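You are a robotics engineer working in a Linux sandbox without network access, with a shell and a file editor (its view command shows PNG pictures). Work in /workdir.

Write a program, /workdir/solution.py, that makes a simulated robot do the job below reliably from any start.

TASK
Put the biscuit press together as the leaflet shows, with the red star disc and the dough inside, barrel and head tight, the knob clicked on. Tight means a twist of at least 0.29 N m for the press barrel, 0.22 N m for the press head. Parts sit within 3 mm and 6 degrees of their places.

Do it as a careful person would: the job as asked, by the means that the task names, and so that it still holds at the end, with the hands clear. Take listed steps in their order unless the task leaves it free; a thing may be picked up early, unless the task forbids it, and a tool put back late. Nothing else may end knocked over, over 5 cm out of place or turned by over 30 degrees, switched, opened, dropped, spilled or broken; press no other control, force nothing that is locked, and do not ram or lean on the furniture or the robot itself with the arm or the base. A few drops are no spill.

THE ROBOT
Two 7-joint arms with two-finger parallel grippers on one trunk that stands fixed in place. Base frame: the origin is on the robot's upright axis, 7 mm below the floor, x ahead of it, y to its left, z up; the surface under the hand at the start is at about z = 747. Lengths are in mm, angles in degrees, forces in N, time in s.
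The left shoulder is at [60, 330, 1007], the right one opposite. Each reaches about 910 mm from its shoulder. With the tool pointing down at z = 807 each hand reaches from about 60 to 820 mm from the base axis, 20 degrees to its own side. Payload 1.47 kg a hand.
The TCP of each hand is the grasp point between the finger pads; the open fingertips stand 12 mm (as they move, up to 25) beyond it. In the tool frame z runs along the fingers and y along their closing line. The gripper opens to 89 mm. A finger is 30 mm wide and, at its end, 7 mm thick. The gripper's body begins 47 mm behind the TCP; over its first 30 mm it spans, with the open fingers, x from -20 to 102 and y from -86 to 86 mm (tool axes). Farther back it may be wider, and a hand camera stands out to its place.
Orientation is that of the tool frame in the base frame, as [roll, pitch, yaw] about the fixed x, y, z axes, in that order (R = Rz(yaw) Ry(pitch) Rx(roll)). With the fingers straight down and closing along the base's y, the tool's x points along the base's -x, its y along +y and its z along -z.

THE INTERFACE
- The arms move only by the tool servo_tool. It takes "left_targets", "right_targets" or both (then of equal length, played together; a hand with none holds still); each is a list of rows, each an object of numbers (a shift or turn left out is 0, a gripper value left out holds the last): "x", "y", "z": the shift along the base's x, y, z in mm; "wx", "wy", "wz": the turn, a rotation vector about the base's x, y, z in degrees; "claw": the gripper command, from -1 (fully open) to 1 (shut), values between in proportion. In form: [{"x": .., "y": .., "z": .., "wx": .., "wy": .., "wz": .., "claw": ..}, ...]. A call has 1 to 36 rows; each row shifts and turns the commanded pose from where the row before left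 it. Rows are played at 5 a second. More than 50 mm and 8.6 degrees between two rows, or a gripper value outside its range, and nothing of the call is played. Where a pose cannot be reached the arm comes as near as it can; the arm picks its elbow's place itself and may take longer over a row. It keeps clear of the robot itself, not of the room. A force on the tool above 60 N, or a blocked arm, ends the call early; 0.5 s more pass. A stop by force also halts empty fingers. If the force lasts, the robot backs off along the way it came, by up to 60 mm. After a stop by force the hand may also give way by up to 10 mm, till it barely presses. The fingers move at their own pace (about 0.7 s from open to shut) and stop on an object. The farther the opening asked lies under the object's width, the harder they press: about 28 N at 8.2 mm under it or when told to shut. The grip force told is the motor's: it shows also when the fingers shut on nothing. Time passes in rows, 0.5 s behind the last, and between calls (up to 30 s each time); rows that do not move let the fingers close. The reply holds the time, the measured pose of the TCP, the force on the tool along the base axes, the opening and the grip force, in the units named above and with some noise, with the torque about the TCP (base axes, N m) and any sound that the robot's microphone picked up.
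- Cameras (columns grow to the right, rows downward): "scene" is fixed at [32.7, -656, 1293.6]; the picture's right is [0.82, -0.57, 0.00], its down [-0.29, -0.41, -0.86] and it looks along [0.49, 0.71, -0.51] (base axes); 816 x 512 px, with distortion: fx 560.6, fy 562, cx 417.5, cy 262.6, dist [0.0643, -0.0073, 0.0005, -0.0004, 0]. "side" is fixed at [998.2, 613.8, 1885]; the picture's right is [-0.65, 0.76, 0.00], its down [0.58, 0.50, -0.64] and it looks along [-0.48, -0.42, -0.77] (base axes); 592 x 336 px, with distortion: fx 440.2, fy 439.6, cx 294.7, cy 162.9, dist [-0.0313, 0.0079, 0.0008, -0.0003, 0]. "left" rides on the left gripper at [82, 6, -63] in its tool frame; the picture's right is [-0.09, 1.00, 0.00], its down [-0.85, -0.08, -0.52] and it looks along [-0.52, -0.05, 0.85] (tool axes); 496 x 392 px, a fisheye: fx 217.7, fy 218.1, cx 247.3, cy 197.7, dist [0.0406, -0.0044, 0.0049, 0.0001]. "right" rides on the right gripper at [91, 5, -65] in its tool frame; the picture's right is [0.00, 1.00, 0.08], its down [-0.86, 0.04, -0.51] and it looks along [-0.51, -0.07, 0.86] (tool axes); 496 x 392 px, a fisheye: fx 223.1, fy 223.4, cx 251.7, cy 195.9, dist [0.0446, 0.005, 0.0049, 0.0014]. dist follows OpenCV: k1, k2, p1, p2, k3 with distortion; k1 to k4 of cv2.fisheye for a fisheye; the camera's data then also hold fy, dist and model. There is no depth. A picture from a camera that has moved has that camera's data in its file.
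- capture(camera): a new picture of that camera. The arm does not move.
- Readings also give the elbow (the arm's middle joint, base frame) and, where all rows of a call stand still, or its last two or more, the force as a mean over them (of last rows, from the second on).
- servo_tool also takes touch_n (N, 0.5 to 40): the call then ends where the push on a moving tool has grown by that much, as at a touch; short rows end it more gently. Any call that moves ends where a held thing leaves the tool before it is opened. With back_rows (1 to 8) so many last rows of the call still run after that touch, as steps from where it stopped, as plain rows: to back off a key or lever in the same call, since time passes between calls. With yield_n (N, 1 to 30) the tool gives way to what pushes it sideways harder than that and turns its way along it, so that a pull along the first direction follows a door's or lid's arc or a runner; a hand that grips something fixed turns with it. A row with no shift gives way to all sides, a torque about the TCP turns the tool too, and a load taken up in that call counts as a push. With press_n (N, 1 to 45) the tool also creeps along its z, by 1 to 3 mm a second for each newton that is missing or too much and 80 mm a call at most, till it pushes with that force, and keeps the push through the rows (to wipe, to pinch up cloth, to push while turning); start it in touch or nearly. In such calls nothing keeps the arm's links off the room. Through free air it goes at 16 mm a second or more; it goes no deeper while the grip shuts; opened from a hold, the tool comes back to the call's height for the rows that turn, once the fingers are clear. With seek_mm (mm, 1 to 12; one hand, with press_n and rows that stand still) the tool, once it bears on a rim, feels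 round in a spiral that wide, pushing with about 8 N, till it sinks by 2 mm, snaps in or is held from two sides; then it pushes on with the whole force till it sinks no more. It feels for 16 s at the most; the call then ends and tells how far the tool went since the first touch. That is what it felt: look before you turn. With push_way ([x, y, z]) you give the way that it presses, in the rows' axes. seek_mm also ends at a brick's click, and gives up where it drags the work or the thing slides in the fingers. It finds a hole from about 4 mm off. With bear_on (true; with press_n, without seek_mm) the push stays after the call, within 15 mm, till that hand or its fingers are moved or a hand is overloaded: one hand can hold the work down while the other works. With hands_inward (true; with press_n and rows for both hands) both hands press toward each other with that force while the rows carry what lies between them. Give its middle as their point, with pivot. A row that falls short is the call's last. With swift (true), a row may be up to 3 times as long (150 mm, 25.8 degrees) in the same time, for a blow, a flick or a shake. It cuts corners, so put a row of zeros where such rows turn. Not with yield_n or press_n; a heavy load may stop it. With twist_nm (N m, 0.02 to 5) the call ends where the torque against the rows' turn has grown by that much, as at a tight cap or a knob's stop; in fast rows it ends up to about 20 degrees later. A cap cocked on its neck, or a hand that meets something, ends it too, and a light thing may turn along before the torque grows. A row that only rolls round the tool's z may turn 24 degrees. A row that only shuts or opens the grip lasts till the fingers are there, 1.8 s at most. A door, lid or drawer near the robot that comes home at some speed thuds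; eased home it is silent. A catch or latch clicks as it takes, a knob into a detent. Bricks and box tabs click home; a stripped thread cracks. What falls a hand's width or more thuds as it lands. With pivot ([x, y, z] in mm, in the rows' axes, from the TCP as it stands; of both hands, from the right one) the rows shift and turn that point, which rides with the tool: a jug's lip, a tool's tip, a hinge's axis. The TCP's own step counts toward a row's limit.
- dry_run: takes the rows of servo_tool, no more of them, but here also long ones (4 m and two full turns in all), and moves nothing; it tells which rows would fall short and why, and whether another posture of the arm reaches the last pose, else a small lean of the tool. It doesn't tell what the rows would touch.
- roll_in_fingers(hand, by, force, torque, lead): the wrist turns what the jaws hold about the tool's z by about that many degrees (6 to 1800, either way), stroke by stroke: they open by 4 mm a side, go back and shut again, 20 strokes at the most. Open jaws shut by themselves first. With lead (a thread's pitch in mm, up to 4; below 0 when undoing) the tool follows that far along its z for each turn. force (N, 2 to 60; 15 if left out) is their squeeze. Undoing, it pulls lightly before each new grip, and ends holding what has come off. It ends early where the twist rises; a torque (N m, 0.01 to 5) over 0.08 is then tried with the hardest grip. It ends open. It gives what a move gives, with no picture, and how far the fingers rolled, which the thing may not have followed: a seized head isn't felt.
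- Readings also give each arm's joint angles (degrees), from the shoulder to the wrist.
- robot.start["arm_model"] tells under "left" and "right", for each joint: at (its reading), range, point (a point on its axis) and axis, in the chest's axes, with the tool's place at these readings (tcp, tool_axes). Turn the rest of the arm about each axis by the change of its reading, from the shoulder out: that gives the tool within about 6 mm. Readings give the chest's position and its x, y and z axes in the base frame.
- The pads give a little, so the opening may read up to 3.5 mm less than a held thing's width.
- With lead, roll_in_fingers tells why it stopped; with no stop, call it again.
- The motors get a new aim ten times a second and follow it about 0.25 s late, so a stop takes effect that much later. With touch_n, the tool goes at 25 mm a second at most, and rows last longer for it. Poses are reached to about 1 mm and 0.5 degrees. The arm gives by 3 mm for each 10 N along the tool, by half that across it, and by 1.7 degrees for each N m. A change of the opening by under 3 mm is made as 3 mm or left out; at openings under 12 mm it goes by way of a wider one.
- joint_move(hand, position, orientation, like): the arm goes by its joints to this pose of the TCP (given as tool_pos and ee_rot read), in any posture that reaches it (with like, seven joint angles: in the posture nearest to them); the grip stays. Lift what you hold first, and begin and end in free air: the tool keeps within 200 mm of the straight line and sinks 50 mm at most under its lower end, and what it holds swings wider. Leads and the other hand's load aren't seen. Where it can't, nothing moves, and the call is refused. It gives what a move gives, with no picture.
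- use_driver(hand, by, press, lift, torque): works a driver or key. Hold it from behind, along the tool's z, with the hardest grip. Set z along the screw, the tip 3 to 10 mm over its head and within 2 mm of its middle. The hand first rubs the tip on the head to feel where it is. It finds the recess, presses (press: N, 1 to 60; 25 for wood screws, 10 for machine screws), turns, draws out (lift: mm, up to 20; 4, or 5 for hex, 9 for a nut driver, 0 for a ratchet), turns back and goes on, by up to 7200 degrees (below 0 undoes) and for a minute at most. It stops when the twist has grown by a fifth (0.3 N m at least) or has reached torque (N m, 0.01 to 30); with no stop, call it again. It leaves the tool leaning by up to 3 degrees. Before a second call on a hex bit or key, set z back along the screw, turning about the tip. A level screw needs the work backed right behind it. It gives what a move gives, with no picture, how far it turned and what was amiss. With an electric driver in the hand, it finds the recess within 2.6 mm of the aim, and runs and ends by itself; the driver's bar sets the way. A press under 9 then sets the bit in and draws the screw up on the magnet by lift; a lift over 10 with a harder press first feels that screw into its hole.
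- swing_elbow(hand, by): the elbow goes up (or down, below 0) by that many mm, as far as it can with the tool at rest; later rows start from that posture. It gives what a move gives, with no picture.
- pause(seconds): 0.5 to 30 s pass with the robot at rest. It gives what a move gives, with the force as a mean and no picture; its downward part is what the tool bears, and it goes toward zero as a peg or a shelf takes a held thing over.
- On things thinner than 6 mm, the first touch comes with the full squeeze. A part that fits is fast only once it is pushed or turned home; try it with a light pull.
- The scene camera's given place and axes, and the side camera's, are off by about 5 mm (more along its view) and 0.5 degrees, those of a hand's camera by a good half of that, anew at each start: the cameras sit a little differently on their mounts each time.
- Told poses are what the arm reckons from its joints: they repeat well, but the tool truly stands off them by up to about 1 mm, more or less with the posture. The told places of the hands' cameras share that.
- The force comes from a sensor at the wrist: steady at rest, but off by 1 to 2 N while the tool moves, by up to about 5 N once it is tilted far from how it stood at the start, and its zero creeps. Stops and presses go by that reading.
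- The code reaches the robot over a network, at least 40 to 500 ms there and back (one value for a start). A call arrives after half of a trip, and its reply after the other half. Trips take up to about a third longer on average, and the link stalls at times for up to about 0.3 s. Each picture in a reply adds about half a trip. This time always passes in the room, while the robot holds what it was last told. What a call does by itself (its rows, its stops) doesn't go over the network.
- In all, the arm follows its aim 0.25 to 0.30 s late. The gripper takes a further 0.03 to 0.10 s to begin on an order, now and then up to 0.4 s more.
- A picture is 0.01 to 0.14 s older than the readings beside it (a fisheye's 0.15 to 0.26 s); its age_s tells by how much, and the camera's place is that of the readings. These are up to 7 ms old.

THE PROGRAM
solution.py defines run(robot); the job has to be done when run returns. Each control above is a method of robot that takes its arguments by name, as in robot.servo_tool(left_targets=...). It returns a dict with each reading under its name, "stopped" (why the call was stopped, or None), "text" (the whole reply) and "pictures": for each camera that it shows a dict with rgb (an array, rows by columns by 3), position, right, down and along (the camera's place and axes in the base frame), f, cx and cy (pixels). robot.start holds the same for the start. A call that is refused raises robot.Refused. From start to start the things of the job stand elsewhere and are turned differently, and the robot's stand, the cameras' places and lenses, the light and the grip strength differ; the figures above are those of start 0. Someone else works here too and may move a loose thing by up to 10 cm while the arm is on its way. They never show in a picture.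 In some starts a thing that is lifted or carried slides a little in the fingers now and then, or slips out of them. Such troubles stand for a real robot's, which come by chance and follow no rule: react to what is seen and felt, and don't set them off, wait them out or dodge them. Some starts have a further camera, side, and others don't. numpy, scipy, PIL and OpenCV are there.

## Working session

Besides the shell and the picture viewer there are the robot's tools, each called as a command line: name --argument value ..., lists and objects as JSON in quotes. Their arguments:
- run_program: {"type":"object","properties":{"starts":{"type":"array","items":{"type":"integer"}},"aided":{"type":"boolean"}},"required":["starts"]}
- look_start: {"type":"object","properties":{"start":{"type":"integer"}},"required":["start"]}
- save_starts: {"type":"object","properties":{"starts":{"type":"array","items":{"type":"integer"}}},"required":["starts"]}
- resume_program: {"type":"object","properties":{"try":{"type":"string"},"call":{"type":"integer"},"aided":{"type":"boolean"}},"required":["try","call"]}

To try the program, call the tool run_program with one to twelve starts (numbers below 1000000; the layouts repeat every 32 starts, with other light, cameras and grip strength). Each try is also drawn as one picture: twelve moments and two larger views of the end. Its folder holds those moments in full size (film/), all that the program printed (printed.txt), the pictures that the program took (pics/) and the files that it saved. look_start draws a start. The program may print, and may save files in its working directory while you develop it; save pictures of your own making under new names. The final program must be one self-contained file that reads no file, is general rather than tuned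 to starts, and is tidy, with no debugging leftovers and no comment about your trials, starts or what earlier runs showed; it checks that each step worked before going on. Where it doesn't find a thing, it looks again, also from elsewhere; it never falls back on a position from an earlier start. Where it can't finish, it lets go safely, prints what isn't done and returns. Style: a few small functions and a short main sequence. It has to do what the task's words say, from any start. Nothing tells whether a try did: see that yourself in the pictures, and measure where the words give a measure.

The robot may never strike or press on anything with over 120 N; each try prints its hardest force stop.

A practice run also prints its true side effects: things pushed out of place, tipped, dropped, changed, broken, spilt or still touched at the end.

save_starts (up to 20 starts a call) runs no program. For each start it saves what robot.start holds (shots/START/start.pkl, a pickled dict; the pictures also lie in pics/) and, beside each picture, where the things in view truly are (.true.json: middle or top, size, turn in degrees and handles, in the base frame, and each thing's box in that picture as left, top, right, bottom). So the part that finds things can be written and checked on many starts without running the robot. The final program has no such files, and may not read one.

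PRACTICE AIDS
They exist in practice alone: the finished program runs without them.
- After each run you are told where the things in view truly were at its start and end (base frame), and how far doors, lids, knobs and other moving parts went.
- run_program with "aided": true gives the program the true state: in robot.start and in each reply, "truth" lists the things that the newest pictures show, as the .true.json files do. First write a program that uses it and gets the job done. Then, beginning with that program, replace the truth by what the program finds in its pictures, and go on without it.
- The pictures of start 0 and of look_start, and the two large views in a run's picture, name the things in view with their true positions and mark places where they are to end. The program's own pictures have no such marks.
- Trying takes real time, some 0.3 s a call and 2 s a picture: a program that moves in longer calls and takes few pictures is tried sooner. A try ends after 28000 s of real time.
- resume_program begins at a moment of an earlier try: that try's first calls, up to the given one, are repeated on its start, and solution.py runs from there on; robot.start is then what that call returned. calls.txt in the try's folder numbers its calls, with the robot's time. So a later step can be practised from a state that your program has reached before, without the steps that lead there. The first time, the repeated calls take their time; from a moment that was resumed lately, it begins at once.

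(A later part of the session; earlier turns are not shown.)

View /workdir/runs/086_start211/film.png

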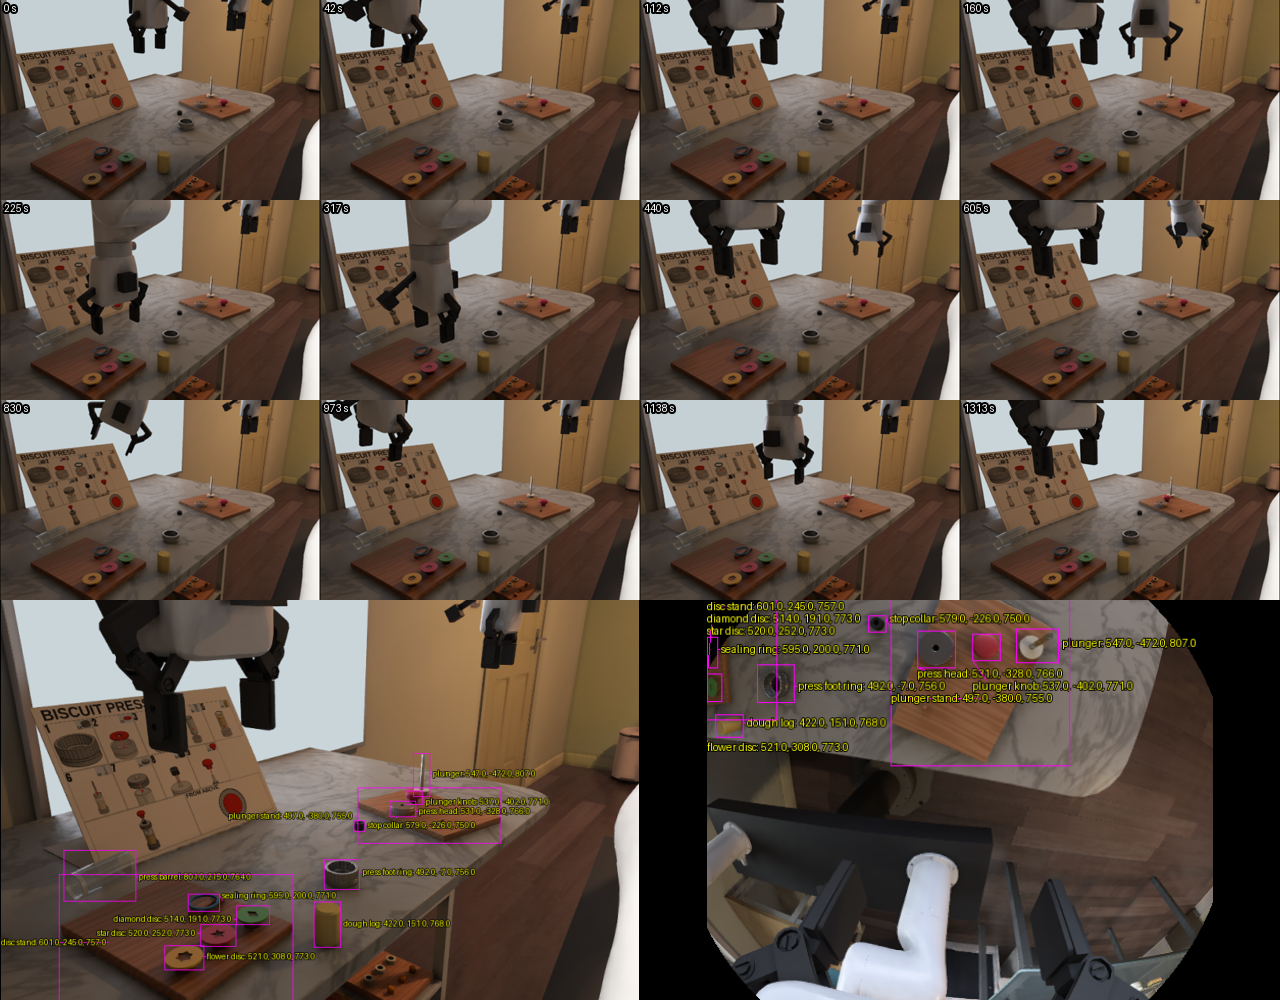

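```bash
cd /workdir && cat src/a_geometry.py src/b_vision.py
```

```text
"""Puts the biscuit press together with two arms.

The hand cameras calibrate themselves on the table top and find each part by its
outline. Grasps are chosen by their clearance. The left hand steadies the press
while the right one screws, and holds the rod while the knob is clicked on.
Lengths are in mm and angles in degrees.
"""
from collections import namedtuple
from copy import copy
from itertools import combinations, islice, product

import cv2
import numpy as np
from scipy.ndimage import maximum_filter1d
from scipy.optimize import least_squares
from scipy.spatial.transform import Rotation

UP = np.array([0.0, 0.0, 1.0])
LEVEL = np.diag([1.0, 1.0, 0.0])
SIDES = {"left": 1, "right": -1}
STILL = {"z": 0}
RANDOM = np.random.default_rng(0)

# A thing's middle and axis; a hand's TCP and its axes as columns.
Pose = namedtuple("Pose", "at axis")
Tool = namedtuple("Tool", "at axes")
# A way to set a hand, with its openings on the way there and on the thing.
Option = namedtuple("Option", "cost tool openings")


class Setback(Exception):
    """Something went wrong that a new attempt may mend."""


class Slipped(Setback):
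    """The held part has left the fingers."""


class Unfinished(Exception):
    """A step that could not be done."""


# ---------------------------------------------------------------- geometry

def length(v):
    return np.linalg.norm(v, axis=-1)


def unit(v):
    return v / (length(v)[..., None] + 1e-9)


def turn(axis, degrees):
    return cv2.Rodrigues(np.radians(degrees) * np.asarray(axis, float))[0]


def heading(azimuth, tilt=90):
    """The direction that is tilted from the vertical toward an azimuth."""
    a, t = np.broadcast_arrays(np.radians(azimuth), np.radians(tilt))
    return np.stack([np.cos(a) * np.sin(t), np.sin(a) * np.sin(t), np.cos(t)], -1)


def azimuth_of(v):
    return np.degrees(np.arctan2(v[1], v[0]))


def angle(a, b):
    return np.degrees(np.arccos(np.clip(a @ b, -1, 1)))


def hand_axes(azimuth, lean=0):
    """Fingers down with the camera toward azimuth; lean lowers the camera's side."""
    return turn(UP, azimuth) @ turn([0, 1, 0], lean) @ np.diag([1.0, -1.0, -1.0])


def hand_azimuth(axes):
    """How far a hand is turned about the vertical, whichever way it leans."""
    return azimuth_of([axes[0, 0] - axes[1, 1], axes[1, 0] + axes[0, 1]])


def between(start, end):
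    """The rotation vector that takes one set of axes to another."""
    return Rotation.from_matrix(end @ start.T).as_rotvec(True)


def shifted(tool, x=0, y=0, z=0):
    """The hand's pose moved along its own axes."""
    return Tool(tool.at + tool.axes @ [x, y, z], tool.axes)


def in_hand(tool, pose, ends=1):
    """A gripped part's pose in the tool frame; of two like ends, the one nearer the hand is its top."""
    at, axis = np.array([pose.at - tool.at, pose.axis]) @ tool.axes * [1, 0, 1]
    return Pose(at, unit(-axis if ends == 2 and axis[2] > 0 else axis))


def in_room(tool, held):
    return Pose(tool.at + tool.axes @ held.at, tool.axes @ held.axis)


def can_stand(part, held):
    return angle(held.axis, -UP) < min(max(part.grips)[0] + 30, 70)


def holding(held, at, azimuth, tilt=0):
    """The hand's pose in which its load is upright, or tilted that far, with its middle at a point."""
    lean = np.degrees(np.arctan2(-held.axis[0], -held.axis[2]))
    axes = hand_axes(azimuth, lean - np.copysign(tilt, lean))
    return Tool(at - axes @ held.at, axes)


def grid(xs, ys, zs):
    return np.stack(np.meshgrid(xs, ys, zs, indexing="ij"), -1).reshape(-1, 3).astype(float)


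def fingertip(opening):
    """How far the fingertips stand beyond the TCP."""
    return np.sqrt(55 ** 2 - ((opening - 18) / 2) ** 2) - 29.8


def hand_boxes(opening):
    """The hand as boxes in the tool frame: [box, axis, (low, high)]."""
    tip, pad = fingertip(opening), opening / 2
    finger = np.array([[-15, 15, pad, pad + 7, tip - 10, tip],
                       [-15, 15, pad, pad + 13, tip - 45, tip - 10],
                       [-18, 18, pad + 3, pad + 50, -100, tip - 47]])
    other = finger[:, [0, 1, 3, 2, 4, 5]] * [1, 1, -1, -1, 1, 1]
    body = [[-22, 30, -52, 52, -80, -47], [-37, 37, -52, 52, -150, -80],
            [-56, -35, -16, 16, -115, -80], [-48, 48, -48, 48, -290, -150],
            [30, 100, -18, 18, -95, -62], [100, 112, -18, 18, -95, -76]]
    return np.r_[finger, other, body].reshape(-1, 3, 2)


def corners(boxes):
    return np.array([list(product(*box)) for box in boxes])


# ------------------------------------------------------------------ shapes

class Round:
    """A part made of drums (radius, bottom, top) along its axis.

    Further rims are (radius, height, facing): they show from the side that is
    tilted so far from the axis, outward. Edges are rows of point, tangent and
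    the normals of the two faces that meet there.
    """

    def __init__(self, height, drums, rims=(), bevel=0.0, clear=False):
        self.nominal, self.bevel, self.clear = (height, drums, rims), bevel, clear
        self.squash = 1.0
        self.resize(1.0)

    def resize(self, scale):
        height, drums, rims = self.nominal
        self.drums = (np.array(drums) - [0, height / 2, height / 2]) * scale
        self.rims = [(r * scale, (z - height / 2) * scale, facing, facing) for r, z, facing in rims]
        for r, bottom, top in self.drums:
            self.rims += [(r - self.bevel, bottom + self.bevel, 180, 0 if self.clear else 90),
                          (r - self.bevel, top - self.bevel, 0, 180 if self.clear else 90)]
        self.radius, self.height = self.drums[:, 0].max(), height * scale

    def frames(self, axes, toward_eye=(0.6, 0.7, -0.4)):
        across = unit(np.cross(axes, toward_eye))
        return np.stack([np.cross(across, axes), across, axes], -2)

    def edges(self, spacing, eye_distance):
        rows = []
        for r, z, first, second in self.rims:
            around = np.linspace(0, 360, max(8, int(6.3 * r / spacing)), endpoint=False)
            rows.append(np.stack([heading(around) * r + UP * z, heading(around + 90),
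                                  heading(around, first), heading(around, second)], 1))
        for r, bottom, top in self.drums:
            flank = r / np.sqrt(max(1 - (r / eye_distance) ** 2, 0.7))
            heights = np.linspace(bottom, top, int((top - bottom - 4) / spacing + 2.5))[1:-1]
            rows += [[[[0, side * flank, z], UP, [1, 0, 0], [1, 0, 0]]]
                     for z in heights for side in (-1, 1)]
        return np.concatenate(rows) * [1, self.squash, 1]

    def surface(self, pose):
        points = [heading(np.linspace(0, 360, int(r) + 4, endpoint=False)) * r * share + UP * z
                  for r, bottom, top in self.drums
                  for z in np.linspace(bottom, top, int((top - bottom) / 7) + 2)
                  for share in ((1, 0.5) if z == top else (1,))]
        return pose.at + np.concatenate(points) @ self.frames(pose.axis)


class Stack(Round):
    """Round shapes on one axis, each given with the height of its middle."""

    def __init__(self, layers):
        self.squash = 1.0
        self.drums = np.concatenate([shape.drums + [0, height, height] for shape, height in layers])
        self.rims = [(r, z + height, *facings) for shape, height in layers for r, z, *facings in shape.rims]


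class Panel:
    """A rectangle with a level width, which is its axis, that rises at a slope."""

    def __init__(self, width, depth, slope):
        self.width, self.rise = width, heading(0, 90 - slope) * depth

    def frames(self, axes, toward_eye=None):
        return np.stack([np.cross(axes, UP), axes, np.broadcast_to(UP, axes.shape)], -2)

    def edges(self, spacing, eye_distance):
        wide = np.array([0, self.width, 0])
        return np.array([[a * side + b * step, unit(b), UP, UP]
                         for a, b in ((wide, self.rise), (self.rise, wide)) for side in (-0.5, 0.5)
                         for step in np.linspace(-0.47, 0.47, int(length(b) / spacing / 4))])

    def surface(self, pose):
        steps = grid(np.linspace(-0.5, 0.5, 40), np.linspace(-0.5, 0.5, int(self.width / 7)), [0])
        return pose.at + (steps[:, :1] * self.rise + steps * [0, self.width, 0]) @ self.frames(pose.axis)

    def covers(self, pose, points, margin):
        local = (points - pose.at) @ self.frames(pose.axis).T
        return (abs(local[..., :2]) < np.array([self.rise[0], self.width]) / 2 + margin).all(-1)


# hand: who fetches the part.  seat: its bottom's height in the finished press.
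# entry: how far it has to sink past the top of what takes it before it is let go.
# width, grips: where the jaws take it, as (lean of the hand against its axis, distance
# under its top, fingertips beyond that point), best first.  ends: 2 if they look alike.
# rests: (tilt, height of its middle) of the ways it can lie besides standing.
# tint: bounds of log(red / green), log(green / blue) and log(blue / blue around it),
# on the ring mark (radius, height over its middle).
Part = namedtuple("Part", "name hand shape seat entry width grips ends rests tint mark")
ANY = (-9, 9)
GREY, RED = ((-0.2, 0.15), (-0.2, 0.15)), ((0.5, 9), ANY, ANY)
FOOT = Part("foot ring", None,
            Round(26.8, [(28, 0, 26.8)], [(22.8, 26.8, 0), (15.5, 10.5, -25), (23, 0, 180), (15.5, 8, 195)]),
            seat=0, entry=0, width=55, grips=((0, 9, 10), (0, 5, 5), (40, 8, 1)), ends=1,
            rests=((180, 13.4), (90, 28)), tint=GREY + ((-9, 0.1),), mark=(20, 0))
DISC = Part("star disc", "left", Round(3, [(22.5, 0, 3)]),
            seat=11, entry=-12, width=45, grips=((0, 1.5, 3.5), (0, 1.5, 1)), ends=2,
            rests=((0, 15.5), (75, 22), (45, 17)), tint=RED, mark=(19.5, 1))
SEAL = Part("sealing ring", "left", Round(4, [(22.5, 0.6, 3.4)], [(18.3, 2, 0)]),
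            seat=14, entry=-12, width=45, grips=((0, 2, 4), (0, 2, 1.5)), ends=2,
            rests=((0, 14), (75, 22), (45, 17)), tint=((-9, -0.14), (-9, -0.1), ANY), mark=(20.5, 1))
BARREL = Part("barrel", "left", Round(101.5, [(22.5, 0, 101.5)], [(22.5, 7.5, 90), (22.5, 94, 90)], clear=True),
              seat=18, entry=1.1, width=45, grips=((50, 28, 8), (60, 28, 8), (40, 28, 4), (60, 45, 5), (0, 10, 10)),
              ends=2, rests=((90, 22.5),), tint=((-0.2, 0.05), (-0.2, 0.05), (-0.1, 9)), mark=(8, 0))
DOUGH = Part("dough", "left", Round(53, [(17.3, 3, 50)], [(14.3, 0, 180), (14.3, 53, 0)]),
             seat=14, entry=10, width=35, grips=((0, 8, 10), (50, 21, 4), (60, 21, 4), (25, 10, 8)), ends=2,
             rests=((90, 17.5),), tint=((0, 0.25), (0.2, 0.9), ANY), mark=(6, 18))
PLUNGER = Part("plunger", "right", Round(102.5, [(19.1, 0, 11), (4.3, 11, 102.5)], bevel=0.2),
               seat=67, entry=12, width=8.6, grips=((0, 9, 10), (60, 52, 1), (25, 12, 8), (60, 52, -2)), ends=1,
               rests=((99, 12.3),), tint=GREY + ((0, 9),), mark=(12, -44))
HEAD = Part("head", "right", Round(17.3, [(27.6, 0, 17.3)], [(4.6, 17, 0), (4.6, 13, 180)] * 3 + [(22.8, 0, 180)]),
            seat=107.5, entry=40, width=55, grips=((0, 8, 5), (0, 6, 3), (40, 8, 2)), ends=1,
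            rests=((25, 19), (180, 8.7), (90, 27.6)), tint=GREY + (ANY,), mark=(16, 8))
COLLAR = Part("collar", "right", Round(15.3, [(10.8, 0, 15.3)], [(4.6, 15.3, 0)], bevel=0.2),
              seat=125, entry=20, width=21, grips=((0, 7, 4), (0, 5, 3), (55, 8, -1)), ends=2,
              rests=((90, 10.8),), tint=GREY + ((-9, -0.2),), mark=(4, 0))
KNOB = Part("knob", "right", Round(28, [(18.9, 13, 24)], [(9.7, 0, 125)] + [(4.4, 0, 180)] * 3),
            seat=159.5, entry=0, width=38, grips=((0, 7, 8), (15, 7, 6), (30, 7, 4)), ends=1,
            rests=((59, 15.8), (180, 14), (80, 22)), tint=RED, mark=(8, 7))
INNER = DISC, SEAL, DOUGH
OVERTURNED_GRIPS = (125, 21, 12), (140, 22, 14)

# The upper ends of the plunger and the barrel, by which they are told in the press.
ROD = PLUNGER._replace(shape=Round(24, [(4.3, 0, 24)], bevel=0.4), seat=145.5)
TUBE = BARREL._replace(shape=Round(70, [(22.5, 0, 70)], [(22.5, 62.5, 90)]), seat=49.5)

# The most telling parts are looked for first.
PARTS = DISC, KNOB, SEAL, DOUGH, FOOT, HEAD, COLLAR, PLUNGER, BARREL
ROUGH_TABLE, BOARD_HEIGHT, LEAFLET_HEIGHT = 747, 15, 136.5
BOARDS = [Panel(183 * scale, 260 * scale, 0) for scale in (0.965, 1, 1.035)]
LEAFLET = Panel(420, 297, 60)

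# The support from which an outline counts as seen.
SEEN = 0.35

# Sideways offsets to try where a part catches on a rim.
PROBES = np.r_[[UP * 0], heading(np.arange(0, 360, 60)) * 1.4, heading(np.arange(30, 390, 45)) * 2.7]

# The left hand's poses for a survey: x, y, height, the camera's azimuth and a lean about y.
SURVEY = ((450, 370, 240, 90, 0), (500, 130, 240, 90, 0), (540, 280, 240, 0, 0), (500, 130, 240, -90, 0),
          (450, 420, 240, -90, 0), (640, 380, 320, -90, -25), (600, 130, 320, -60, -30), (620, 280, 320, 90, -15))


# ------------------------------------------------------------------ vision

def blur(image, sigma):
    return cv2.GaussianBlur(image, (0, 0), sigma) if sigma else image


def sample(image, u, v):
    return cv2.remap(image, u, v, cv2.INTER_LINEAR)


class View:
    """A picture of a hand camera, with the pose that the hand had."""

    def __init__(self, picture, hand, tool, opening):
        self.picture, self.hand, self.tool, self.white = picture, hand, tool, 0
        self.rgb = np.asarray(picture["rgb"], np.float32)
        self.eye = np.array(picture["position"], float)
        self.axes = np.array([picture[k] for k in ("right", "down", "along")], float)
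        rows, columns = np.indices(self.rgb.shape[:2])
        self.free = (np.hypot(columns - picture["cx"], rows - picture["cy"]) < 240).astype(np.float32)
        for box in corners(hand_boxes(opening)[:7]):
            self.hide(tool.at + box @ tool.axes.T)
        self.fields = {}

    def correct(self, error, white):
        """Applies the camera's mounting error (shift and turn in the tool frame) and colour cast."""
        self.white = white
        self.eye = self.eye + self.tool.axes @ error[:3]
        self.axes = self.axes @ turn(self.tool.axes @ error[3:], 1).T

    def lens(self, x, y, z):
        p = self.picture
        off = np.sqrt(x * x + y * y) + 1e-6
        theta = np.arctan2(off, z)
        k1, k2, k3, k4 = map(float, p["dist"])
        t = theta * theta
        gain = theta / off * (1 + t * (k1 + t * (k2 + t * (k3 + t * k4))))
        return x * gain * float(p["f"]) + float(p["cx"]), y * gain * float(p["fy"]) + float(p["cy"])

    def pixels(self, points):
        return self.lens(*np.moveaxis((points - self.eye) @ self.axes.T, -1, 0).astype(np.float32))

    def hide(self, points):
        outline = cv2.convexHull(np.stack(self.pixels(points), -1).astype(np.int32))
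        cv2.fillConvexPoly(self.free, outline, 0)
        cv2.polylines(self.free, [outline], True, 0, 5)
        self.fields = {}

    def field(self, sigma):
        """Edge strength against its surroundings, at twice the edge's angle, and the mask."""
        if sigma not in self.fields:
            smooth = blur(self.rgb, 0.7)
            gx, gy = cv2.Scharr(smooth, -1, 1, 0) / 32, cv2.Scharr(smooth, -1, 0, 1) / 32
            size = np.sqrt((gx * gx + gy * gy).sum(2)) + 1e-3
            weight = self.free / (size * (blur(size, 2.5) + np.median(size) + 0.3))
            layers = (gy * gy - gx * gx).sum(2) * weight, -2 * (gx * gy).sum(2) * weight, self.free
            self.fields[sigma] = blur(np.dstack(layers), sigma)
        return self.fields[sigma]

    def match(self, shape, poses, spacing, sigma):
        """For each pose, the summed support of its visible edges, and their weight."""
        toward_eye = self.eye - poses.at
        frames = shape.frames(poses.axis, toward_eye)
        eye = np.einsum("nij,nj->ni", frames, toward_eye).astype(np.float32)
        edges = shape.edges(spacing, np.median(length(eye[:, :2])) + 1).astype(np.float32)
        at, along, first, second = edges.transpose(1, 0, 2)
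        seen = (eye @ first.T >= (at * first).sum(1)) | (eye @ second.T >= (at * second).sum(1))
        basis = (frames @ self.axes.T).transpose(2, 0, 1).astype(np.float32, order="C")
        points = basis @ at.T - (self.axes @ toward_eye.T).astype(np.float32)[..., None]
        u, v = self.lens(*points)
        du, dv = np.subtract(self.lens(*(points + basis @ along.T * 0.3)), (u, v))
        found = sample(self.field(sigma), u, v)
        step = np.sqrt(du * du + dv * dv) + 1e-6
        support = (found[..., 0] * (du * du - dv * dv) + found[..., 1] * 2 * du * dv) / step
        return (support * seen).sum(1), (found[..., 2] * step * seen).sum(1)

    def sees(self, points):
        u, v = self.pixels(points)
        rows, columns = self.free.shape
        inside = (u > 0) & (v > 0) & (u < columns - 1) & (v < rows - 1)
        return inside & (self.free[(v * inside).astype(int), (u * inside).astype(int)] > 0)

    def colours(self, points):
        """White-balanced log colours at a table of points, masked where unseen."""
        logs = np.log(sample(blur(self.rgb, 0.7), *self.pixels(points)) + 4) - self.white
        return np.ma.array(logs, mask=np.repeat(~self.sees(points)[..., None], 3, -1))

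    def features(self, height):
        """Rays to marks on the table, and their descriptors as seen from straight above."""
        steps = np.arange(-480, 480, 1.3)
        plane = grid(self.eye[0] + steps, self.eye[1] + steps, [height]).reshape(len(steps), -1, 3)
        grey = np.log(self.rgb.mean(2) + 8)
        grey = np.clip(128 + 250 * (blur(grey, 1) - blur(grey, 12)), 0, 255).astype(np.uint8)
        flat = cv2.remap(grey, *self.pixels(plane), cv2.INTER_CUBIC)
        sift = cv2.SIFT_create(1200, contrastThreshold=0.02, enable_precise_upscale=True)
        mask = cv2.erode(self.sees(plane).astype(np.uint8), np.ones((13, 13)))
        marks = list({mark.pt: mark for mark in sift.detect(flat, mask)}.values())
        for mark in marks:
            mark.angle = 0
        marks, descriptors = sift.compute(flat, marks)
        offsets = np.array([mark.pt[::-1] for mark in marks]) * 1.3 + steps[0]
        return unit(np.c_[offsets, np.full(len(marks), height - self.eye[2])]), descriptors


def calibrate(views, rough_height):
    """The table's height and both cameras' mounting errors, from marks seen twice."""
    marks = [view.features(rough_height) for view in views]
    pairs = [((i, j), (marks[i][0][best.queryIdx], marks[j][0][best.trainIdx]))
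             for i, j in combinations(range(len(views)), 2)
             for best, second in cv2.BFMatcher().knnMatch(marks[i][1], marks[j][1], k=2)
             if best.distance < 0.7 * second.distance]
    which, rays = map(np.array, zip(*pairs))
    eyes, tools = np.array([v.eye for v in views]), np.array([v.tool.axes for v in views])
    hands = [int(view.hand == "right") for view in views]

    def sights(x, used):
        shift, twist = np.einsum("vij,vkj->kvi", tools, x[:12].reshape(2, 2, 3)[hands])
        return (eyes + shift)[which[used]], rays[used] + np.cross(np.radians(twist)[which[used]], rays[used])

    def crossings(x, used):
        eye, ray = sights(x, used)
        normal, base = np.cross(ray[:, 0], ray[:, 1]), eye[:, 1] - eye[:, 0]
        reach = (np.cross(base, ray[:, 1]) * normal).sum(1) / length(normal) ** 2
        return (base * unit(normal)).sum(1), eye[:, 0, 2] + ray[:, 0, 2] * reach

    def misses(x, used):
        eye, ray = sights(x, used)
        hit = eye + ray * ((x[12] - eye[..., 2]) / ray[..., 2])[..., None]
        return (hit[:, 0, :2] - hit[:, 1, :2]).ravel()

    def solve(residuals, x):
        prior = np.r_[np.tile([0.3, 0.3, 0.3, 3, 3, 3], 2), 0]
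        return least_squares(lambda y: np.r_[residuals(y), y * prior], x, loss="cauchy").x

    used = np.flatnonzero(length(np.cross(rays[:, 0], rays[:, 1])) > 0.25)
    gaps, heights = crossings(np.zeros(13), used)
    used = used[(abs(gaps) < 12) & (abs(heights - rough_height) < 45)]
    x = solve(lambda y: crossings(y, used)[0], np.zeros(13))
    heights = crossings(x, used)[1]
    x[12] = max(rough_height + np.arange(-30, 30, 0.5), key=lambda z: (
        (abs(heights - z) < 2).sum() + 0.7 * (abs(heights - z - BOARD_HEIGHT) < 2).sum()))
    used = used[abs(heights - x[12]) < 4]
    x = solve(lambda y: misses(y, used), x)
    return x[12], {"left": x[:6], "right": x[6:12]}


def support(shape, poses, views, spacing=4, sigma=0):
    """How well the pictures show a shape's outline in each of many poses."""
    total, weight = np.zeros((2, len(poses.at)))
    in_all_views = isinstance(shape, (Panel, Stack)) or np.ptp(poses.at, axis=0).max() < 60 and len(views) < 3
    for view in views:
        distance = length(poses.at - view.eye)
        near = np.flatnonzero((view.sees(poses.at) & (distance < 520)) | in_all_views)
        for start in range(0, len(near), 1000):
            some = near[start:start + 1000]
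            found, count = view.match(shape, Pose(poses.at[some], poses.axis[some]), spacing, sigma)
            total[some] += found * spacing * 300 / distance[some]
            weight[some] += count * spacing * 300 / distance[some]
    return total / (weight + (250 if isinstance(shape, Stack) else 50))


def refine(shape, poses, views, shift, tilt, rounds=10, tries=120, spacing=3):
    """Improves poses by a shrinking random search; shift and tilt (numbers or matrices) are its first spreads."""
    at, axis = np.atleast_2d(poses.at), np.atleast_2d(poses.axis)
    pixel = min(length(at - view.eye).mean() / view.picture["f"] for view in views)
    each = np.arange(len(at))
    for spread in 0.7 ** np.arange(rounds):
        noise = RANDOM.normal(size=(2, len(at), tries, 3)) * np.linspace(0, spread * 1.5, tries)[:, None]
        at, axis = at[:, None] + noise[0].dot(shift), unit(axis[:, None] + noise[1].dot(np.radians(tilt)))
        sigma = min(round(spread * np.max(shift) / min(pixel, 1.5) * 0.7), 3)
        scores = support(shape, Pose(at.reshape(-1, 3), axis.reshape(-1, 3)), views, spacing, sigma)
        best = scores.reshape(-1, tries).argmax(1)
        at, axis = at[each, best], axis[each, best]
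    return Pose(at, axis), support(shape, Pose(at, axis), views, 2)


def peaks(poses, scores, count, apart=12):
    """The best poses that do not lie in the same place, and their scores."""
    order, chosen = np.argsort(-scores)[:4000], []
    while len(order) and len(chosen) < count:
        chosen.append(order[0])
        order = order[length(poses.at[order] - poses.at[order[0]]) > apart]
    return Pose(poses.at[chosen], poses.axis[chosen]), scores[chosen]


def every_pose(places, axes):
    return Pose(np.repeat(places, len(axes), 0), np.tile(axes, (len(places), 1)))


def tints(part, poses, views):
    ring = heading(np.arange(0, 360, 30))
    on = poses.at[:, None] + (ring * part.mark[0] + UP * part.mark[1]) @ part.shape.frames(poses.axis)
    around = on.mean(1, keepdims=True) + ring * (part.shape.radius + 22)
    seen = []
    for view in views:
        colour, ground = (np.ma.median(view.colours(points), 1) for points in (on, around))
        seen.append(np.ma.column_stack([-np.diff(colour), colour[:, 2] - ground[:, 2]]))
    return np.ma.median(np.ma.stack(seen), 0).filled(0)


def off_colour(part, poses, views):
    tint = tints(part, poses, views)
    return abs(tint - np.clip(tint, *np.transpose(part.tint))).sum(1)


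def off_balance(part, poses, table):
    """A penalty for tilts at which the part is unlikely to rest, for poses sunk into the table,
    and for a knob that would stand in mid-air."""
    heights, rise = poses.at[:, 2] - table, poses.axis[:, 2]
    tilts = angle(poses.axis, UP)[:, None] - ([0] + [tilt for tilt, _ in part.rests])
    lowest = np.min([z * rise - r * length(poses.axis[:, :2]) for r, z, *_ in part.shape.rims], 0) + heights
    afloat = abs(heights[:, None] - part.shape.height / 2 - [0, BOARD_HEIGHT]).min(1) * (abs(rise) > 0.9) * (part is KNOB)
    on_rim = (abs(rise) < 0.7) * (part in (FOOT, HEAD, DISC, SEAL))
    excess = (abs(tilts).min(1) - 13) / 40, (afloat - 3) / 10, (-lowest - 7) / 30
    return np.maximum(excess, 0).sum(0) + 0.2 * on_rim + 0.04 * (rise < -0.7)


def on_a_line(shape, poses, views):
    """A penalty for matches that go on to both sides, as those with a straight edge do."""
    beside = poses.at[:, None] + heading(np.arange(0, 360, 3)) * max(shape.height, 2 * shape.radius)
    scores = support(shape, Pose(beside.reshape(-1, 3), np.repeat(poses.axis, 120, 0)), views, 6, 1)
    return scores.reshape(-1, 2, 60).min(1).max(1)


def doubts(part, poses, views, table):
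    return 2 * off_colour(part, poses, views) + off_balance(part, poses, table) + on_a_line(part.shape, poses, views)


def best_fit(shape, guess, views, shift, tilt):
    """The best (score, pose) near a guess."""
    poses, scores = refine(shape, every_pose([guess.at], [guess.axis] * 3), views, shift, tilt)
    return scores.max(), Pose(poses.at[scores.argmax()], poses.axis[scores.argmax()])


def confirm(part, guess, views, spread=2.5, least=SEEN):
    """The part's exact pose near a guess, upright if in doubt, or None if it is not there."""
    score, pose = best_fit(part.shape, guess, views, spread, 2 * spread)
    if abs(pose.axis[2]) > 0.8:
        upright_score, upright_pose = best_fit(part.shape, Pose(guess.at, UP * np.sign(pose.axis[2])), views, spread, 0)
        if upright_score > score * (0.94 if part.shape.height > 40 else 0.85):
            pose = upright_pose
    return pose if score > least else None


def crowding(places, others, reach):
    """How many other places lie near each place, as seen from above."""
    return (length((places[:, None] - np.reshape(others, (-1, 3)))[..., :2]) < reach).sum(1)


def search(part, places, views, missed, taken):
    """The best (score, pose) of a part that rests on one of these places; those where it was missed count less."""
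    shape, likely = part.shape, []

    def penalties(poses):
        unlikely = 0.07 * crowding(poses.at, missed, 30) + 0.5 * crowding(poses.at, taken, 15)
        return doubts(part, poses, views, places[:, 2].min()) + unlikely

    for tilt, middle in ((0, shape.height / 2),) + part.rests:
        turns = np.arange(0, 360 / part.ends if tilt % 180 else 1, 12 if shape.height > 60 else 24)
        poses = every_pose(places + UP * middle, heading(turns, tilt))
        poses, scores = peaks(poses, support(shape, poses, views, max(4, shape.radius / 2.2), 2), 400, 5)
        likely.append(peaks(poses, scores - off_colour(part, poses, views), 40 if tilt % 180 else 15, 9)[0])
    poses, scores = refine(shape, Pose(*map(np.concatenate, zip(*likely))), views, 4, 8, 6, 40, 4)
    best = np.argsort(penalties(poses) - scores)[:8]
    poses, scores = refine(shape, Pose(poses.at[best], poses.axis[best]), views, 2, 5, 7)
    scores -= penalties(poses)
    return scores.max(), Pose(poses.at[scores.argmax()], poses.axis[scores.argmax()])


def find_panel(panels, places, azimuths, views):
    """Which of some panels the pictures show, and its pose."""
    poses, found = every_pose(places, heading(azimuths)), []
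    poses, _ = peaks(poses, support(panels[len(panels) // 2], poses, views, 10, 3), 10)
    for panel in panels:
        fits, scores = refine(panel, poses, views, 5 * LEVEL, 2 * LEVEL, 6, 40)
        found += [(score, panel, Pose(at, axis)) for score, at, axis in zip(scores, *fits)]
    return max(found, key=lambda entry: entry[0])[1:]


def colour_cast(points, views):
    """The mean tint of a grey surface."""
    colours = np.ma.concatenate([view.colours(points[None])[0] for view in views])
    return np.ma.median(colours - colours[:, 1:2], 0).data
```

```bash
cd /workdir && cat src/c_scene.py
```

```text
# ------------------------------------------------------------------- scene

class Scene:
    """What the cameras have shown: the table, the fixtures, the loose parts and the press."""

    def __init__(self, views):
        own = {hand: [view for view in views if view.hand == hand] for hand in SIDES}
        self.table, self.errors = calibrate(views, ROUGH_TABLE)
        self.whites = {hand: colour_cast(self.area(420, 800, -500, 500), own[hand]) for hand in SIDES}
        self.adjust(views)
        self.leaflet = find_panel([LEAFLET], self.area(600, 980, -350, 400, LEAFLET_HEIGHT),
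                                  np.arange(65, 116, 2.5), views)[1]
        self.panels = [find_panel(BOARDS, self.area(320, 750, 60, 560, BOARD_HEIGHT) * [1, side, 1],
                                  np.arange(30, 151, 4), own[hand]) for hand, side in SIDES.items()]
        self.boards = [pose for _, pose in self.panels]
        self.loose, self.built, self.spares, self.press = {}, [], [], None
        self.bumps = []  # where the fingers met something unseen
        self.ends = {part: part.ends for part in PARTS}  # 1 once it is known which end goes down
        self.missed = {part: [] for part in PARTS}  # where a closer look did not show it
        self.lift = {BARREL.name: 6, HEAD.name: 7}  # how far parts stand over their seats for now
        for part in PARTS:
            self.search(part, own.get(part.hand, views))
            self.spares = [self.loose[DISC].at + self.boards[0].axis * step for step in (-58, 58)]
        self.resize(max(np.arange(0.94, 1.06, 0.01), key=lambda scale: self.agreement(scale, views)))
        tops = [panel.surface(pose) for panel, pose in self.panels]
        self.fixtures = [top[~self.on_board(top, -3)] for top in tops] + [LEAFLET.surface(self.leaflet)] + self.rack()

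    def area(self, near, far, right, left, height=0, step=10):
        return grid(np.arange(near, far, step), np.arange(right, left, step), [self.table + height])

    def depth(self, places):
        """How far places lie behind the boards' middles; the table's edge is before the boards' front ends."""
        left, right = (board.at for board in self.boards)
        return (places - left) @ np.cross(unit(left - right), UP)

    def on_board(self, points, margin=0):
        return np.any([panel.covers(pose, points, margin) for panel, pose in self.panels], 0)

    def adjust(self, views):
        for view in views:
            view.correct(self.errors[view.hand], self.whites[view.hand])
        return views

    def resize(self, scale):
        self.scale = scale
        for part in PARTS + (ROD, TUBE):
            part.shape.resize(scale)

    def agreement(self, scale, views):
        self.resize(scale)
        return sum(refine(part.shape, pose, views, 0.7, 1, 4, 60)[1][0] for part, pose in self.loose.items())

    def rack(self):
        """The two spare discs, and the bars under the discs and the sealing ring."""
        bar = np.outer(np.arange(-30, 31, 3), self.boards[0].axis) - UP * 4
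        bars = [self.loose[part].at + bar for part in (DISC, SEAL)]
        return [DISC.shape.surface(Pose(at, UP)) for at in self.spares] + bars

    def search(self, part, views):
        """Looks for a part on all free places of the table and the boards, and tells how well it was seen."""
        places = self.area(230, 880, self.boards[1].at[1] - 300, self.boards[0].at[1] + 300, step=6)
        local = (places - self.leaflet.at) @ LEAFLET.frames(self.leaflet.axis).T
        places = places[(local[:, 0] < -75) | (abs(local[:, 1]) > LEAFLET.width / 2)]
        taken = self.spares + [self.press] * bool(self.built and part not in INNER)
        if len(self.missed[part]) < 3:  # else another part may have been mistaken for it
            taken += [pose.at for other, pose in self.loose.items() if other is not part]
        places = places[crowding(places, taken, 25) == 0]
        places = np.r_[places, places[self.on_board(places, 20)] + UP * BOARD_HEIGHT]
        score, pose = search(part, places, views, self.missed[part], taken)
        self.note(part, pose)
        return score

    def note(self, part, pose):
        """Notes a loose part's new pose; the barrel's top stays at the end where it was."""
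        reverse = part is BARREL and part in self.loose and pose.axis @ self.loose[part].axis < 0
        self.loose[part] = Pose(pose.at, -pose.axis if reverse else pose.axis)

    def locate(self, views, trust):
        """How well and where the pictures show the press; its last place has a head start of trust."""
        shown = [ROD if part is PLUNGER else part for part in self.built if part not in INNER]
        outline = Stack([(part.shape, self.seat(part).at[2] - self.table) for part in shown])
        steps = np.arange(-114, 115, 3)
        poses = every_pose(self.press + grid(steps, steps, [0]), [UP])
        poses, _ = peaks(poses, support(outline, poses, views, 5, 1) + trust * (length(poses.at - self.press) < 5), 6, 5)
        poses, scores = refine(outline, poses, views, 1.5 * LEVEL, 0, 7, 60)
        best = np.argmax(scores + trust * (length(poses.at - self.press) < 12))
        return scores[best], poses.at[best]

    def seat(self, part):
        """A part's pose in the press."""
        bottom = part.seat * self.scale + self.lift.get(part.name, 0)
        return Pose(self.press + UP * (bottom + part.shape.height / 2), UP)

    def shift_plunger(self, by):
        self.lift[PLUNGER.name] = self.lift[KNOB.name] = self.lift.get(KNOB.name, 0) + by

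    def top(self, part):
        return self.seat(part).at + UP * part.shape.height / 2

    def obstacles(self, *ignored):
        things = list(self.loose.items()) + [(part, self.seat(part)) for part in self.built]
        return self.fixtures + self.bumps + [part.shape.surface(pose) for part, pose in things if part not in ignored]

    def is_free(self, place, radius, *ignored):
        return not self.on_board(place) and not crowding(place[None], np.concatenate(self.obstacles(*ignored)), radius)[0]

    def gaps(self, tool, boxes, obstacles):
        """The hand's distances from the table or board, from the unseen room at the side and from each obstacle."""
        hull = tool.at + corners(boxes) @ tool.axes.T
        ground = self.table + BOARD_HEIGHT * self.on_board(hull, -2)
        gaps = [(hull[..., 2] - ground).min(), self.boards[0].at[1] + 280 - hull[..., 1].max()]
        for points in obstacles:
            local = (points - tool.at) @ tool.axes
            local = local[((local > boxes.min((0, 2)) - 30) & (local < boxes.max((0, 2)) + 30)).all(1), None]
            gaps.append(np.maximum(boxes[..., 0] - local, local - boxes[..., 1]).max(2).min(initial=30))
        return np.array(gaps)

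    def rises(self, arm, tools):
        """How far each of some poses must be raised for the hand and its load to pass freely."""
        obstacles, boxes = self.obstacles(), arm.boxes()

        def is_clear(tool):
            return self.gaps(tool, boxes, obstacles).min() > 18

        return [next((rise for rise in range(0, 220, 10) if is_clear(arm.raised(tool, rise))), 220) for tool in tools]

    def choose(self, arm, options, *ignored, margin=-1):
        """The roomiest of some options that the arm can reach, if any."""
        obstacles, ranked = self.obstacles(*ignored), []
        for option in options:
            gaps = self.gaps(option.tool, np.concatenate(list(map(hand_boxes, option.openings))), obstacles) - margin
            if gaps.min() > 0:
                ranked.append(option._replace(cost=option.cost + arm.strain(option.tool) + 10 * np.exp(-gaps / 2.5).sum()))
        ranked.sort(key=lambda option: option.cost)
        return next((option for option in ranked if arm.posture(option.tool) is not None), None)
```

```bash
cd /workdir && cat src/d_arm.py
```

```text
# --------------------------------------------------------------------- arm

def claw(opening):
    return {"claw": float(1 - 2 * np.clip(opening, 0, 89) / 89)}


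def rows_for(shift, rotation, step):
    count = int(max(length(shift) / step, length(rotation) / 8.4)) + 1
    return [dict(zip(("x", "y", "z", "wx", "wy", "wz"), map(float, np.r_[shift, rotation] / count)))] * count


class Arm:
    """One arm with its gripper and camera. Both arms share the latest readings."""

    def __init__(self, robot, hand, readings):
        self.robot, self.hand, self.side, self.readings = robot, hand, SIDES[hand], readings
        self.model = {key: np.array(value, float) for key, value in robot.start["arm_model"][hand].items()}
        self.chest = np.array(robot.start["chest position"], float)
        self.shoulder = self.chest + self.model["point"][0]
        self.limits = self.model["range"].T + [[12, 50, 12, 12, 12, 12, 8], [-12, -12, -12, 2, -12, -12, -8]]
        self.lens = (robot.start["pictures"][hand]["position"] - self.tool.at) @ self.tool.axes
        self.other = self.part = self.width = self.held = self.taken_at = None
        self.busy = False  # whether it grips the press

    def read(self, name):
        return np.array(self.readings[f"{self.hand}_{name}"], float)

    @property
    def tool(self):
        return Tool(self.read("tool_pos"), Rotation.from_euler("xyz", self.read("ee_rot"), True).as_matrix())

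    def boxes(self):
        """The hand and its load as boxes in the tool frame."""
        if not self.part:
            return hand_boxes(self.read("opening"))
        load = self.part.shape.surface(self.held)
        return np.r_[hand_boxes(self.read("opening")), [np.c_[load.min(0), load.max(0)]]]

    def wrist(self, tool):
        """Where the wrist is from the shoulder, as seen from above."""
        return LEVEL @ (shifted(tool, z=-247).at - self.shoulder)

    def bearing(self, tool):
        """The wrist's direction from the shoulder, and the hand's turn against it."""
        facing = azimuth_of(self.wrist(tool))
        return facing, (hand_azimuth(tool.axes) - facing + 180) % 360 - 180

    def strain(self, tool):
        """A cost for folding or stretching the arm, and for turning the wrist or the camera away from its own side."""
        return length(self.within(tool, 280, 540).at - tool.at) / 25 + tool.axes @ [-0.5, 0, 1] @ heading(self.side * 75)

    def within(self, tool, near, far):
        """The pose moved till the wrist is between two distances from the shoulder."""
        out = self.wrist(tool)
        return Tool(tool.at + unit(out) * np.clip(length(out), near, far) - out, tool.axes)

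    def raised(self, tool, rise):
        """The pose moved up and, near the leaflet and the walls, a little away from them."""
        outside = tool.at[:2] - np.clip(tool.at[:2], [0, -220], [580, 220])
        way = np.r_[-0.3 * np.tanh(outside / 60), 1]
        return self.within(Tool(tool.at + way * rise, tool.axes), 215, np.inf)

    def overhead(self, tool):
        """The pose moved up into free air, where the arm reaches easily."""
        x, y, z = self.within(tool, 320, 590).at
        return Tool(np.array([min(x, 580), y, max(z, ROUGH_TABLE + 285)]), tool.axes)

    def forward(self, joints):
        """The hand's pose at these joint angles, and the joints' points and axes."""
        turned, moved, points, axes = np.eye(3), self.chest, [], []
        for point, axis, change in zip(self.model["point"], unit(self.model["axis"]), joints - self.model["at"]):
            points.append(moved + turned @ point)
            axes.append(turned @ axis)
            turned = turned @ turn(axis, change)
            moved = points[-1] - turned @ point
        tool = Tool(moved + turned @ self.model["tcp"], turned @ self.model["tool_axes"].T)
        return tool, np.array(points), np.array(axes)

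    def posture(self, goal):
        """Joint angles for a pose, with the elbow up and inside their limits, or None."""
        facing, twist = np.multiply(self.bearing(goal), self.model["axis"][0, 2])
        joints = np.array([facing, 10, 0, 80, 0, 70, -twist])
        for step in range(40):
            tool, points, axes = self.forward(joints)
            error = np.r_[(goal.at - tool.at) / 300, cv2.Rodrigues(goal.axes @ tool.axes.T)[0][:, 0]]
            if step >= 25 and abs(error).max() < 1e-3:
                return joints
            slopes = np.r_[np.cross(axes, tool.at - points).T / 300, axes.T]
            inverse = slopes.T @ np.linalg.inv(slopes @ slopes.T + 1e-3 * np.eye(6))
            elbow_up = (np.eye(7) - inverse @ slopes)[:, 2] * -joints[2] / 2
            change = np.degrees(inverse @ error) + elbow_up * (step < 25)
            joints = np.clip(joints + change * 25 / max(abs(change).max(), 25), *self.limits)
        return None

    def call(self, control, **arguments):
        """Runs a control and tells whether it was stopped."""
        reply = control(**arguments)
        self.readings.update(reply)
        if self.part and "left the tool" in (reply["stopped"] or ""):
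            self.check_load()
            raise Setback("it shifted in the fingers")
        return bool(reply["stopped"])

    def wait(self, seconds):
        self.readings.update(self.robot.pause(seconds=seconds))

    def weigh(self):
        self.wait(1)
        return -self.read("ft_force")[2]

    def play(self, rows, **options):
        return any(self.call(self.robot.servo_tool, **{f"{self.hand}_targets": rows[start:start + 36]}, **options)
                   for start in range(0, len(rows), 36))

    def move(self, *points, step=48, **options):
        """Goes straight from point to point, in rows no longer than step."""
        rows = []
        for way in np.diff([self.tool.at, *points], axis=0):
            rows += rows_for(way, np.zeros(3), step) + [STILL]
        stopped = self.play(rows, **options)
        if stopped and not options:
            raise Setback("the hand met something on its way")
        return stopped

    def follow(self, *tools):
        """Goes smoothly through some poses."""
        rows = []
        for start, end in zip((self.tool,) + tools, tools):
            rows += rows_for(end.at - start.at, between(start.axes, end.axes), 35)
        if self.play(rows + [STILL]):
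            raise Setback("the hand met something on its way")

    def way_to(self, goal):
        """Poses on the straight line to a goal, turning round the side on which the wrist has room."""
        start = self.tool
        spin = sum(self.bearing(goal)) - sum(self.bearing(start))
        lean = between(start.axes, turn(UP, -spin) @ goal.axes)
        count = int(max(length(goal.at - start.at) / 28, np.hypot(spin, length(lean)) / 7)) + 1
        return [Tool(start.at + (goal.at - start.at) * share, turn(UP, spin * share) @ turn(lean, share) @ start.axes)
                for share in np.linspace(0, 1, count + 1)]

    def feel(self, at, force=2.5):
        """Goes slowly to a point, and tells whether it touched something before."""
        return self.move(at, step=3, touch_n=force)

    def jaws(self, opening):
        if opening < 89 or self.read("opening") < 88:
            self.play([claw(opening), STILL])

    def grip(self, width, soft=False):
        """Shuts the jaws, on a soft thing just a little, and tells whether they hold something of that width."""
        self.width = width - 2 * soft
        self.jaws(width - 3.5 if soft else 0)
        if soft:
            self.wait(2)
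        return self.is_gripping()

    def is_gripping(self):
        for _ in range(4):
            if self.read("gripper_force") > 0.6:
                return abs(self.read("opening") - self.width) < 3.5
            self.wait(0.7)
        return False

    def check_load(self):
        self.wait(0.7)
        if not self.is_gripping():
            self.part = None
            raise Slipped("it slipped from the fingers")

    def take(self, tool, width):
        """Goes gently to a pose at the press and grips there."""
        self.busy = True
        if self.feel(tool.at, 5) or not self.grip(width):
            self.release()
            raise Setback("the fingers did not get round it")

    def release(self, back=50):
        self.part, self.busy = None, False
        self.jaws(self.read("opening") + 13)
        self.move(shifted(self.tool, z=-back).at, step=25)

    def swing(self, goal):
        """Goes to a pose by the joints: in one go or, if the arm has to unwind, in stages."""
        if self.is_folded_back(goal):
            now = self.read("joint angles")
            self.follow(*(self.forward(np.r_[now[:5], bend, now[6]])[0] for bend in np.arange(now[5], 45, 7)))
        joints = self.posture(goal)
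        stages = [] if joints is None else list(np.linspace(self.read("joint angles"), joints, 6)[1:-1])
        while not self.set_joints(goal, joints):
            if not stages:
                raise Setback("the arm found no way there")
            at, axes = self.forward(stages[0])[0]
            self.set_joints(Tool(np.r_[at[:2], max(at[2], goal.at[2])], axes), stages.pop(0))

    def set_joints(self, goal, joints):
        turns = Rotation.from_matrix(goal.axes).as_euler("xyz", True)
        like = {} if joints is None else {"like": joints.tolist()}
        try:
            self.call(self.robot.joint_move, hand=self.hand, position=goal.at.tolist(), orientation=turns.tolist(), **like)
        except self.robot.Refused:
            return False
        return True

    def is_folded_back(self, goal):
        """Whether the wrist is bent the other way than a pose needs it."""
        joints = self.posture(goal) if self.read("joint angles")[5] < 0 else None
        return joints is not None and joints[5] > 30

    def is_near(self, goal):
        at, axes = self.tool
        return length((goal.at - at)[:2]) < 130 and abs(goal.axes - axes).max() < 0.3 and not self.is_folded_back(goal)

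    def travel(self, goal):
        """Goes to a pose from above: directly if it is near, else by way of free air."""
        if not self.is_near(goal):
            over = self.overhead(self.tool).at
            self.move(self.raised(self.tool, (over[2] - self.tool.at[2]) * 0.6).at, over)
            self.swing(self.overhead(goal))
        if length(between(self.tool.axes, goal.axes)) > 0.4:
            self.follow(Tool(self.tool.at, goal.axes))
        drop = self.tool.at[2] - goal.at[2]
        if length(goal.at - self.tool.at) > 1:
            self.move(self.tool.at - UP * drop if drop < 0 else goal.at + UP * min(drop, 90), goal.at)

    def park(self):
        self.travel(Tool(np.array([380, self.side * 380, ROUGH_TABLE + 330]), hand_axes(0)))

    def look(self):
        self.wait(0.5)
        picture = self.robot.capture(camera=self.hand)["pictures"][self.hand]
        return View(picture, self.hand, self.tool, self.read("opening"))

    def hide_load(self, view):
        if self.part:
            view.hide(self.part.shape.surface(in_room(self.tool, self.held)))

    def survey(self, lowest=0):
        """Pictures of this arm's half of the table from all round."""
        views = []
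        for x, y, height, azimuth, lean in SURVEY:
            axes = turn([0, 1, 0], lean) @ hand_axes(self.side * azimuth)
            self.swing(Tool(np.array([x, self.side * y, ROUGH_TABLE + max(height, lowest)], float), axes))
            views.append(self.look())
        self.park()
        return views
```

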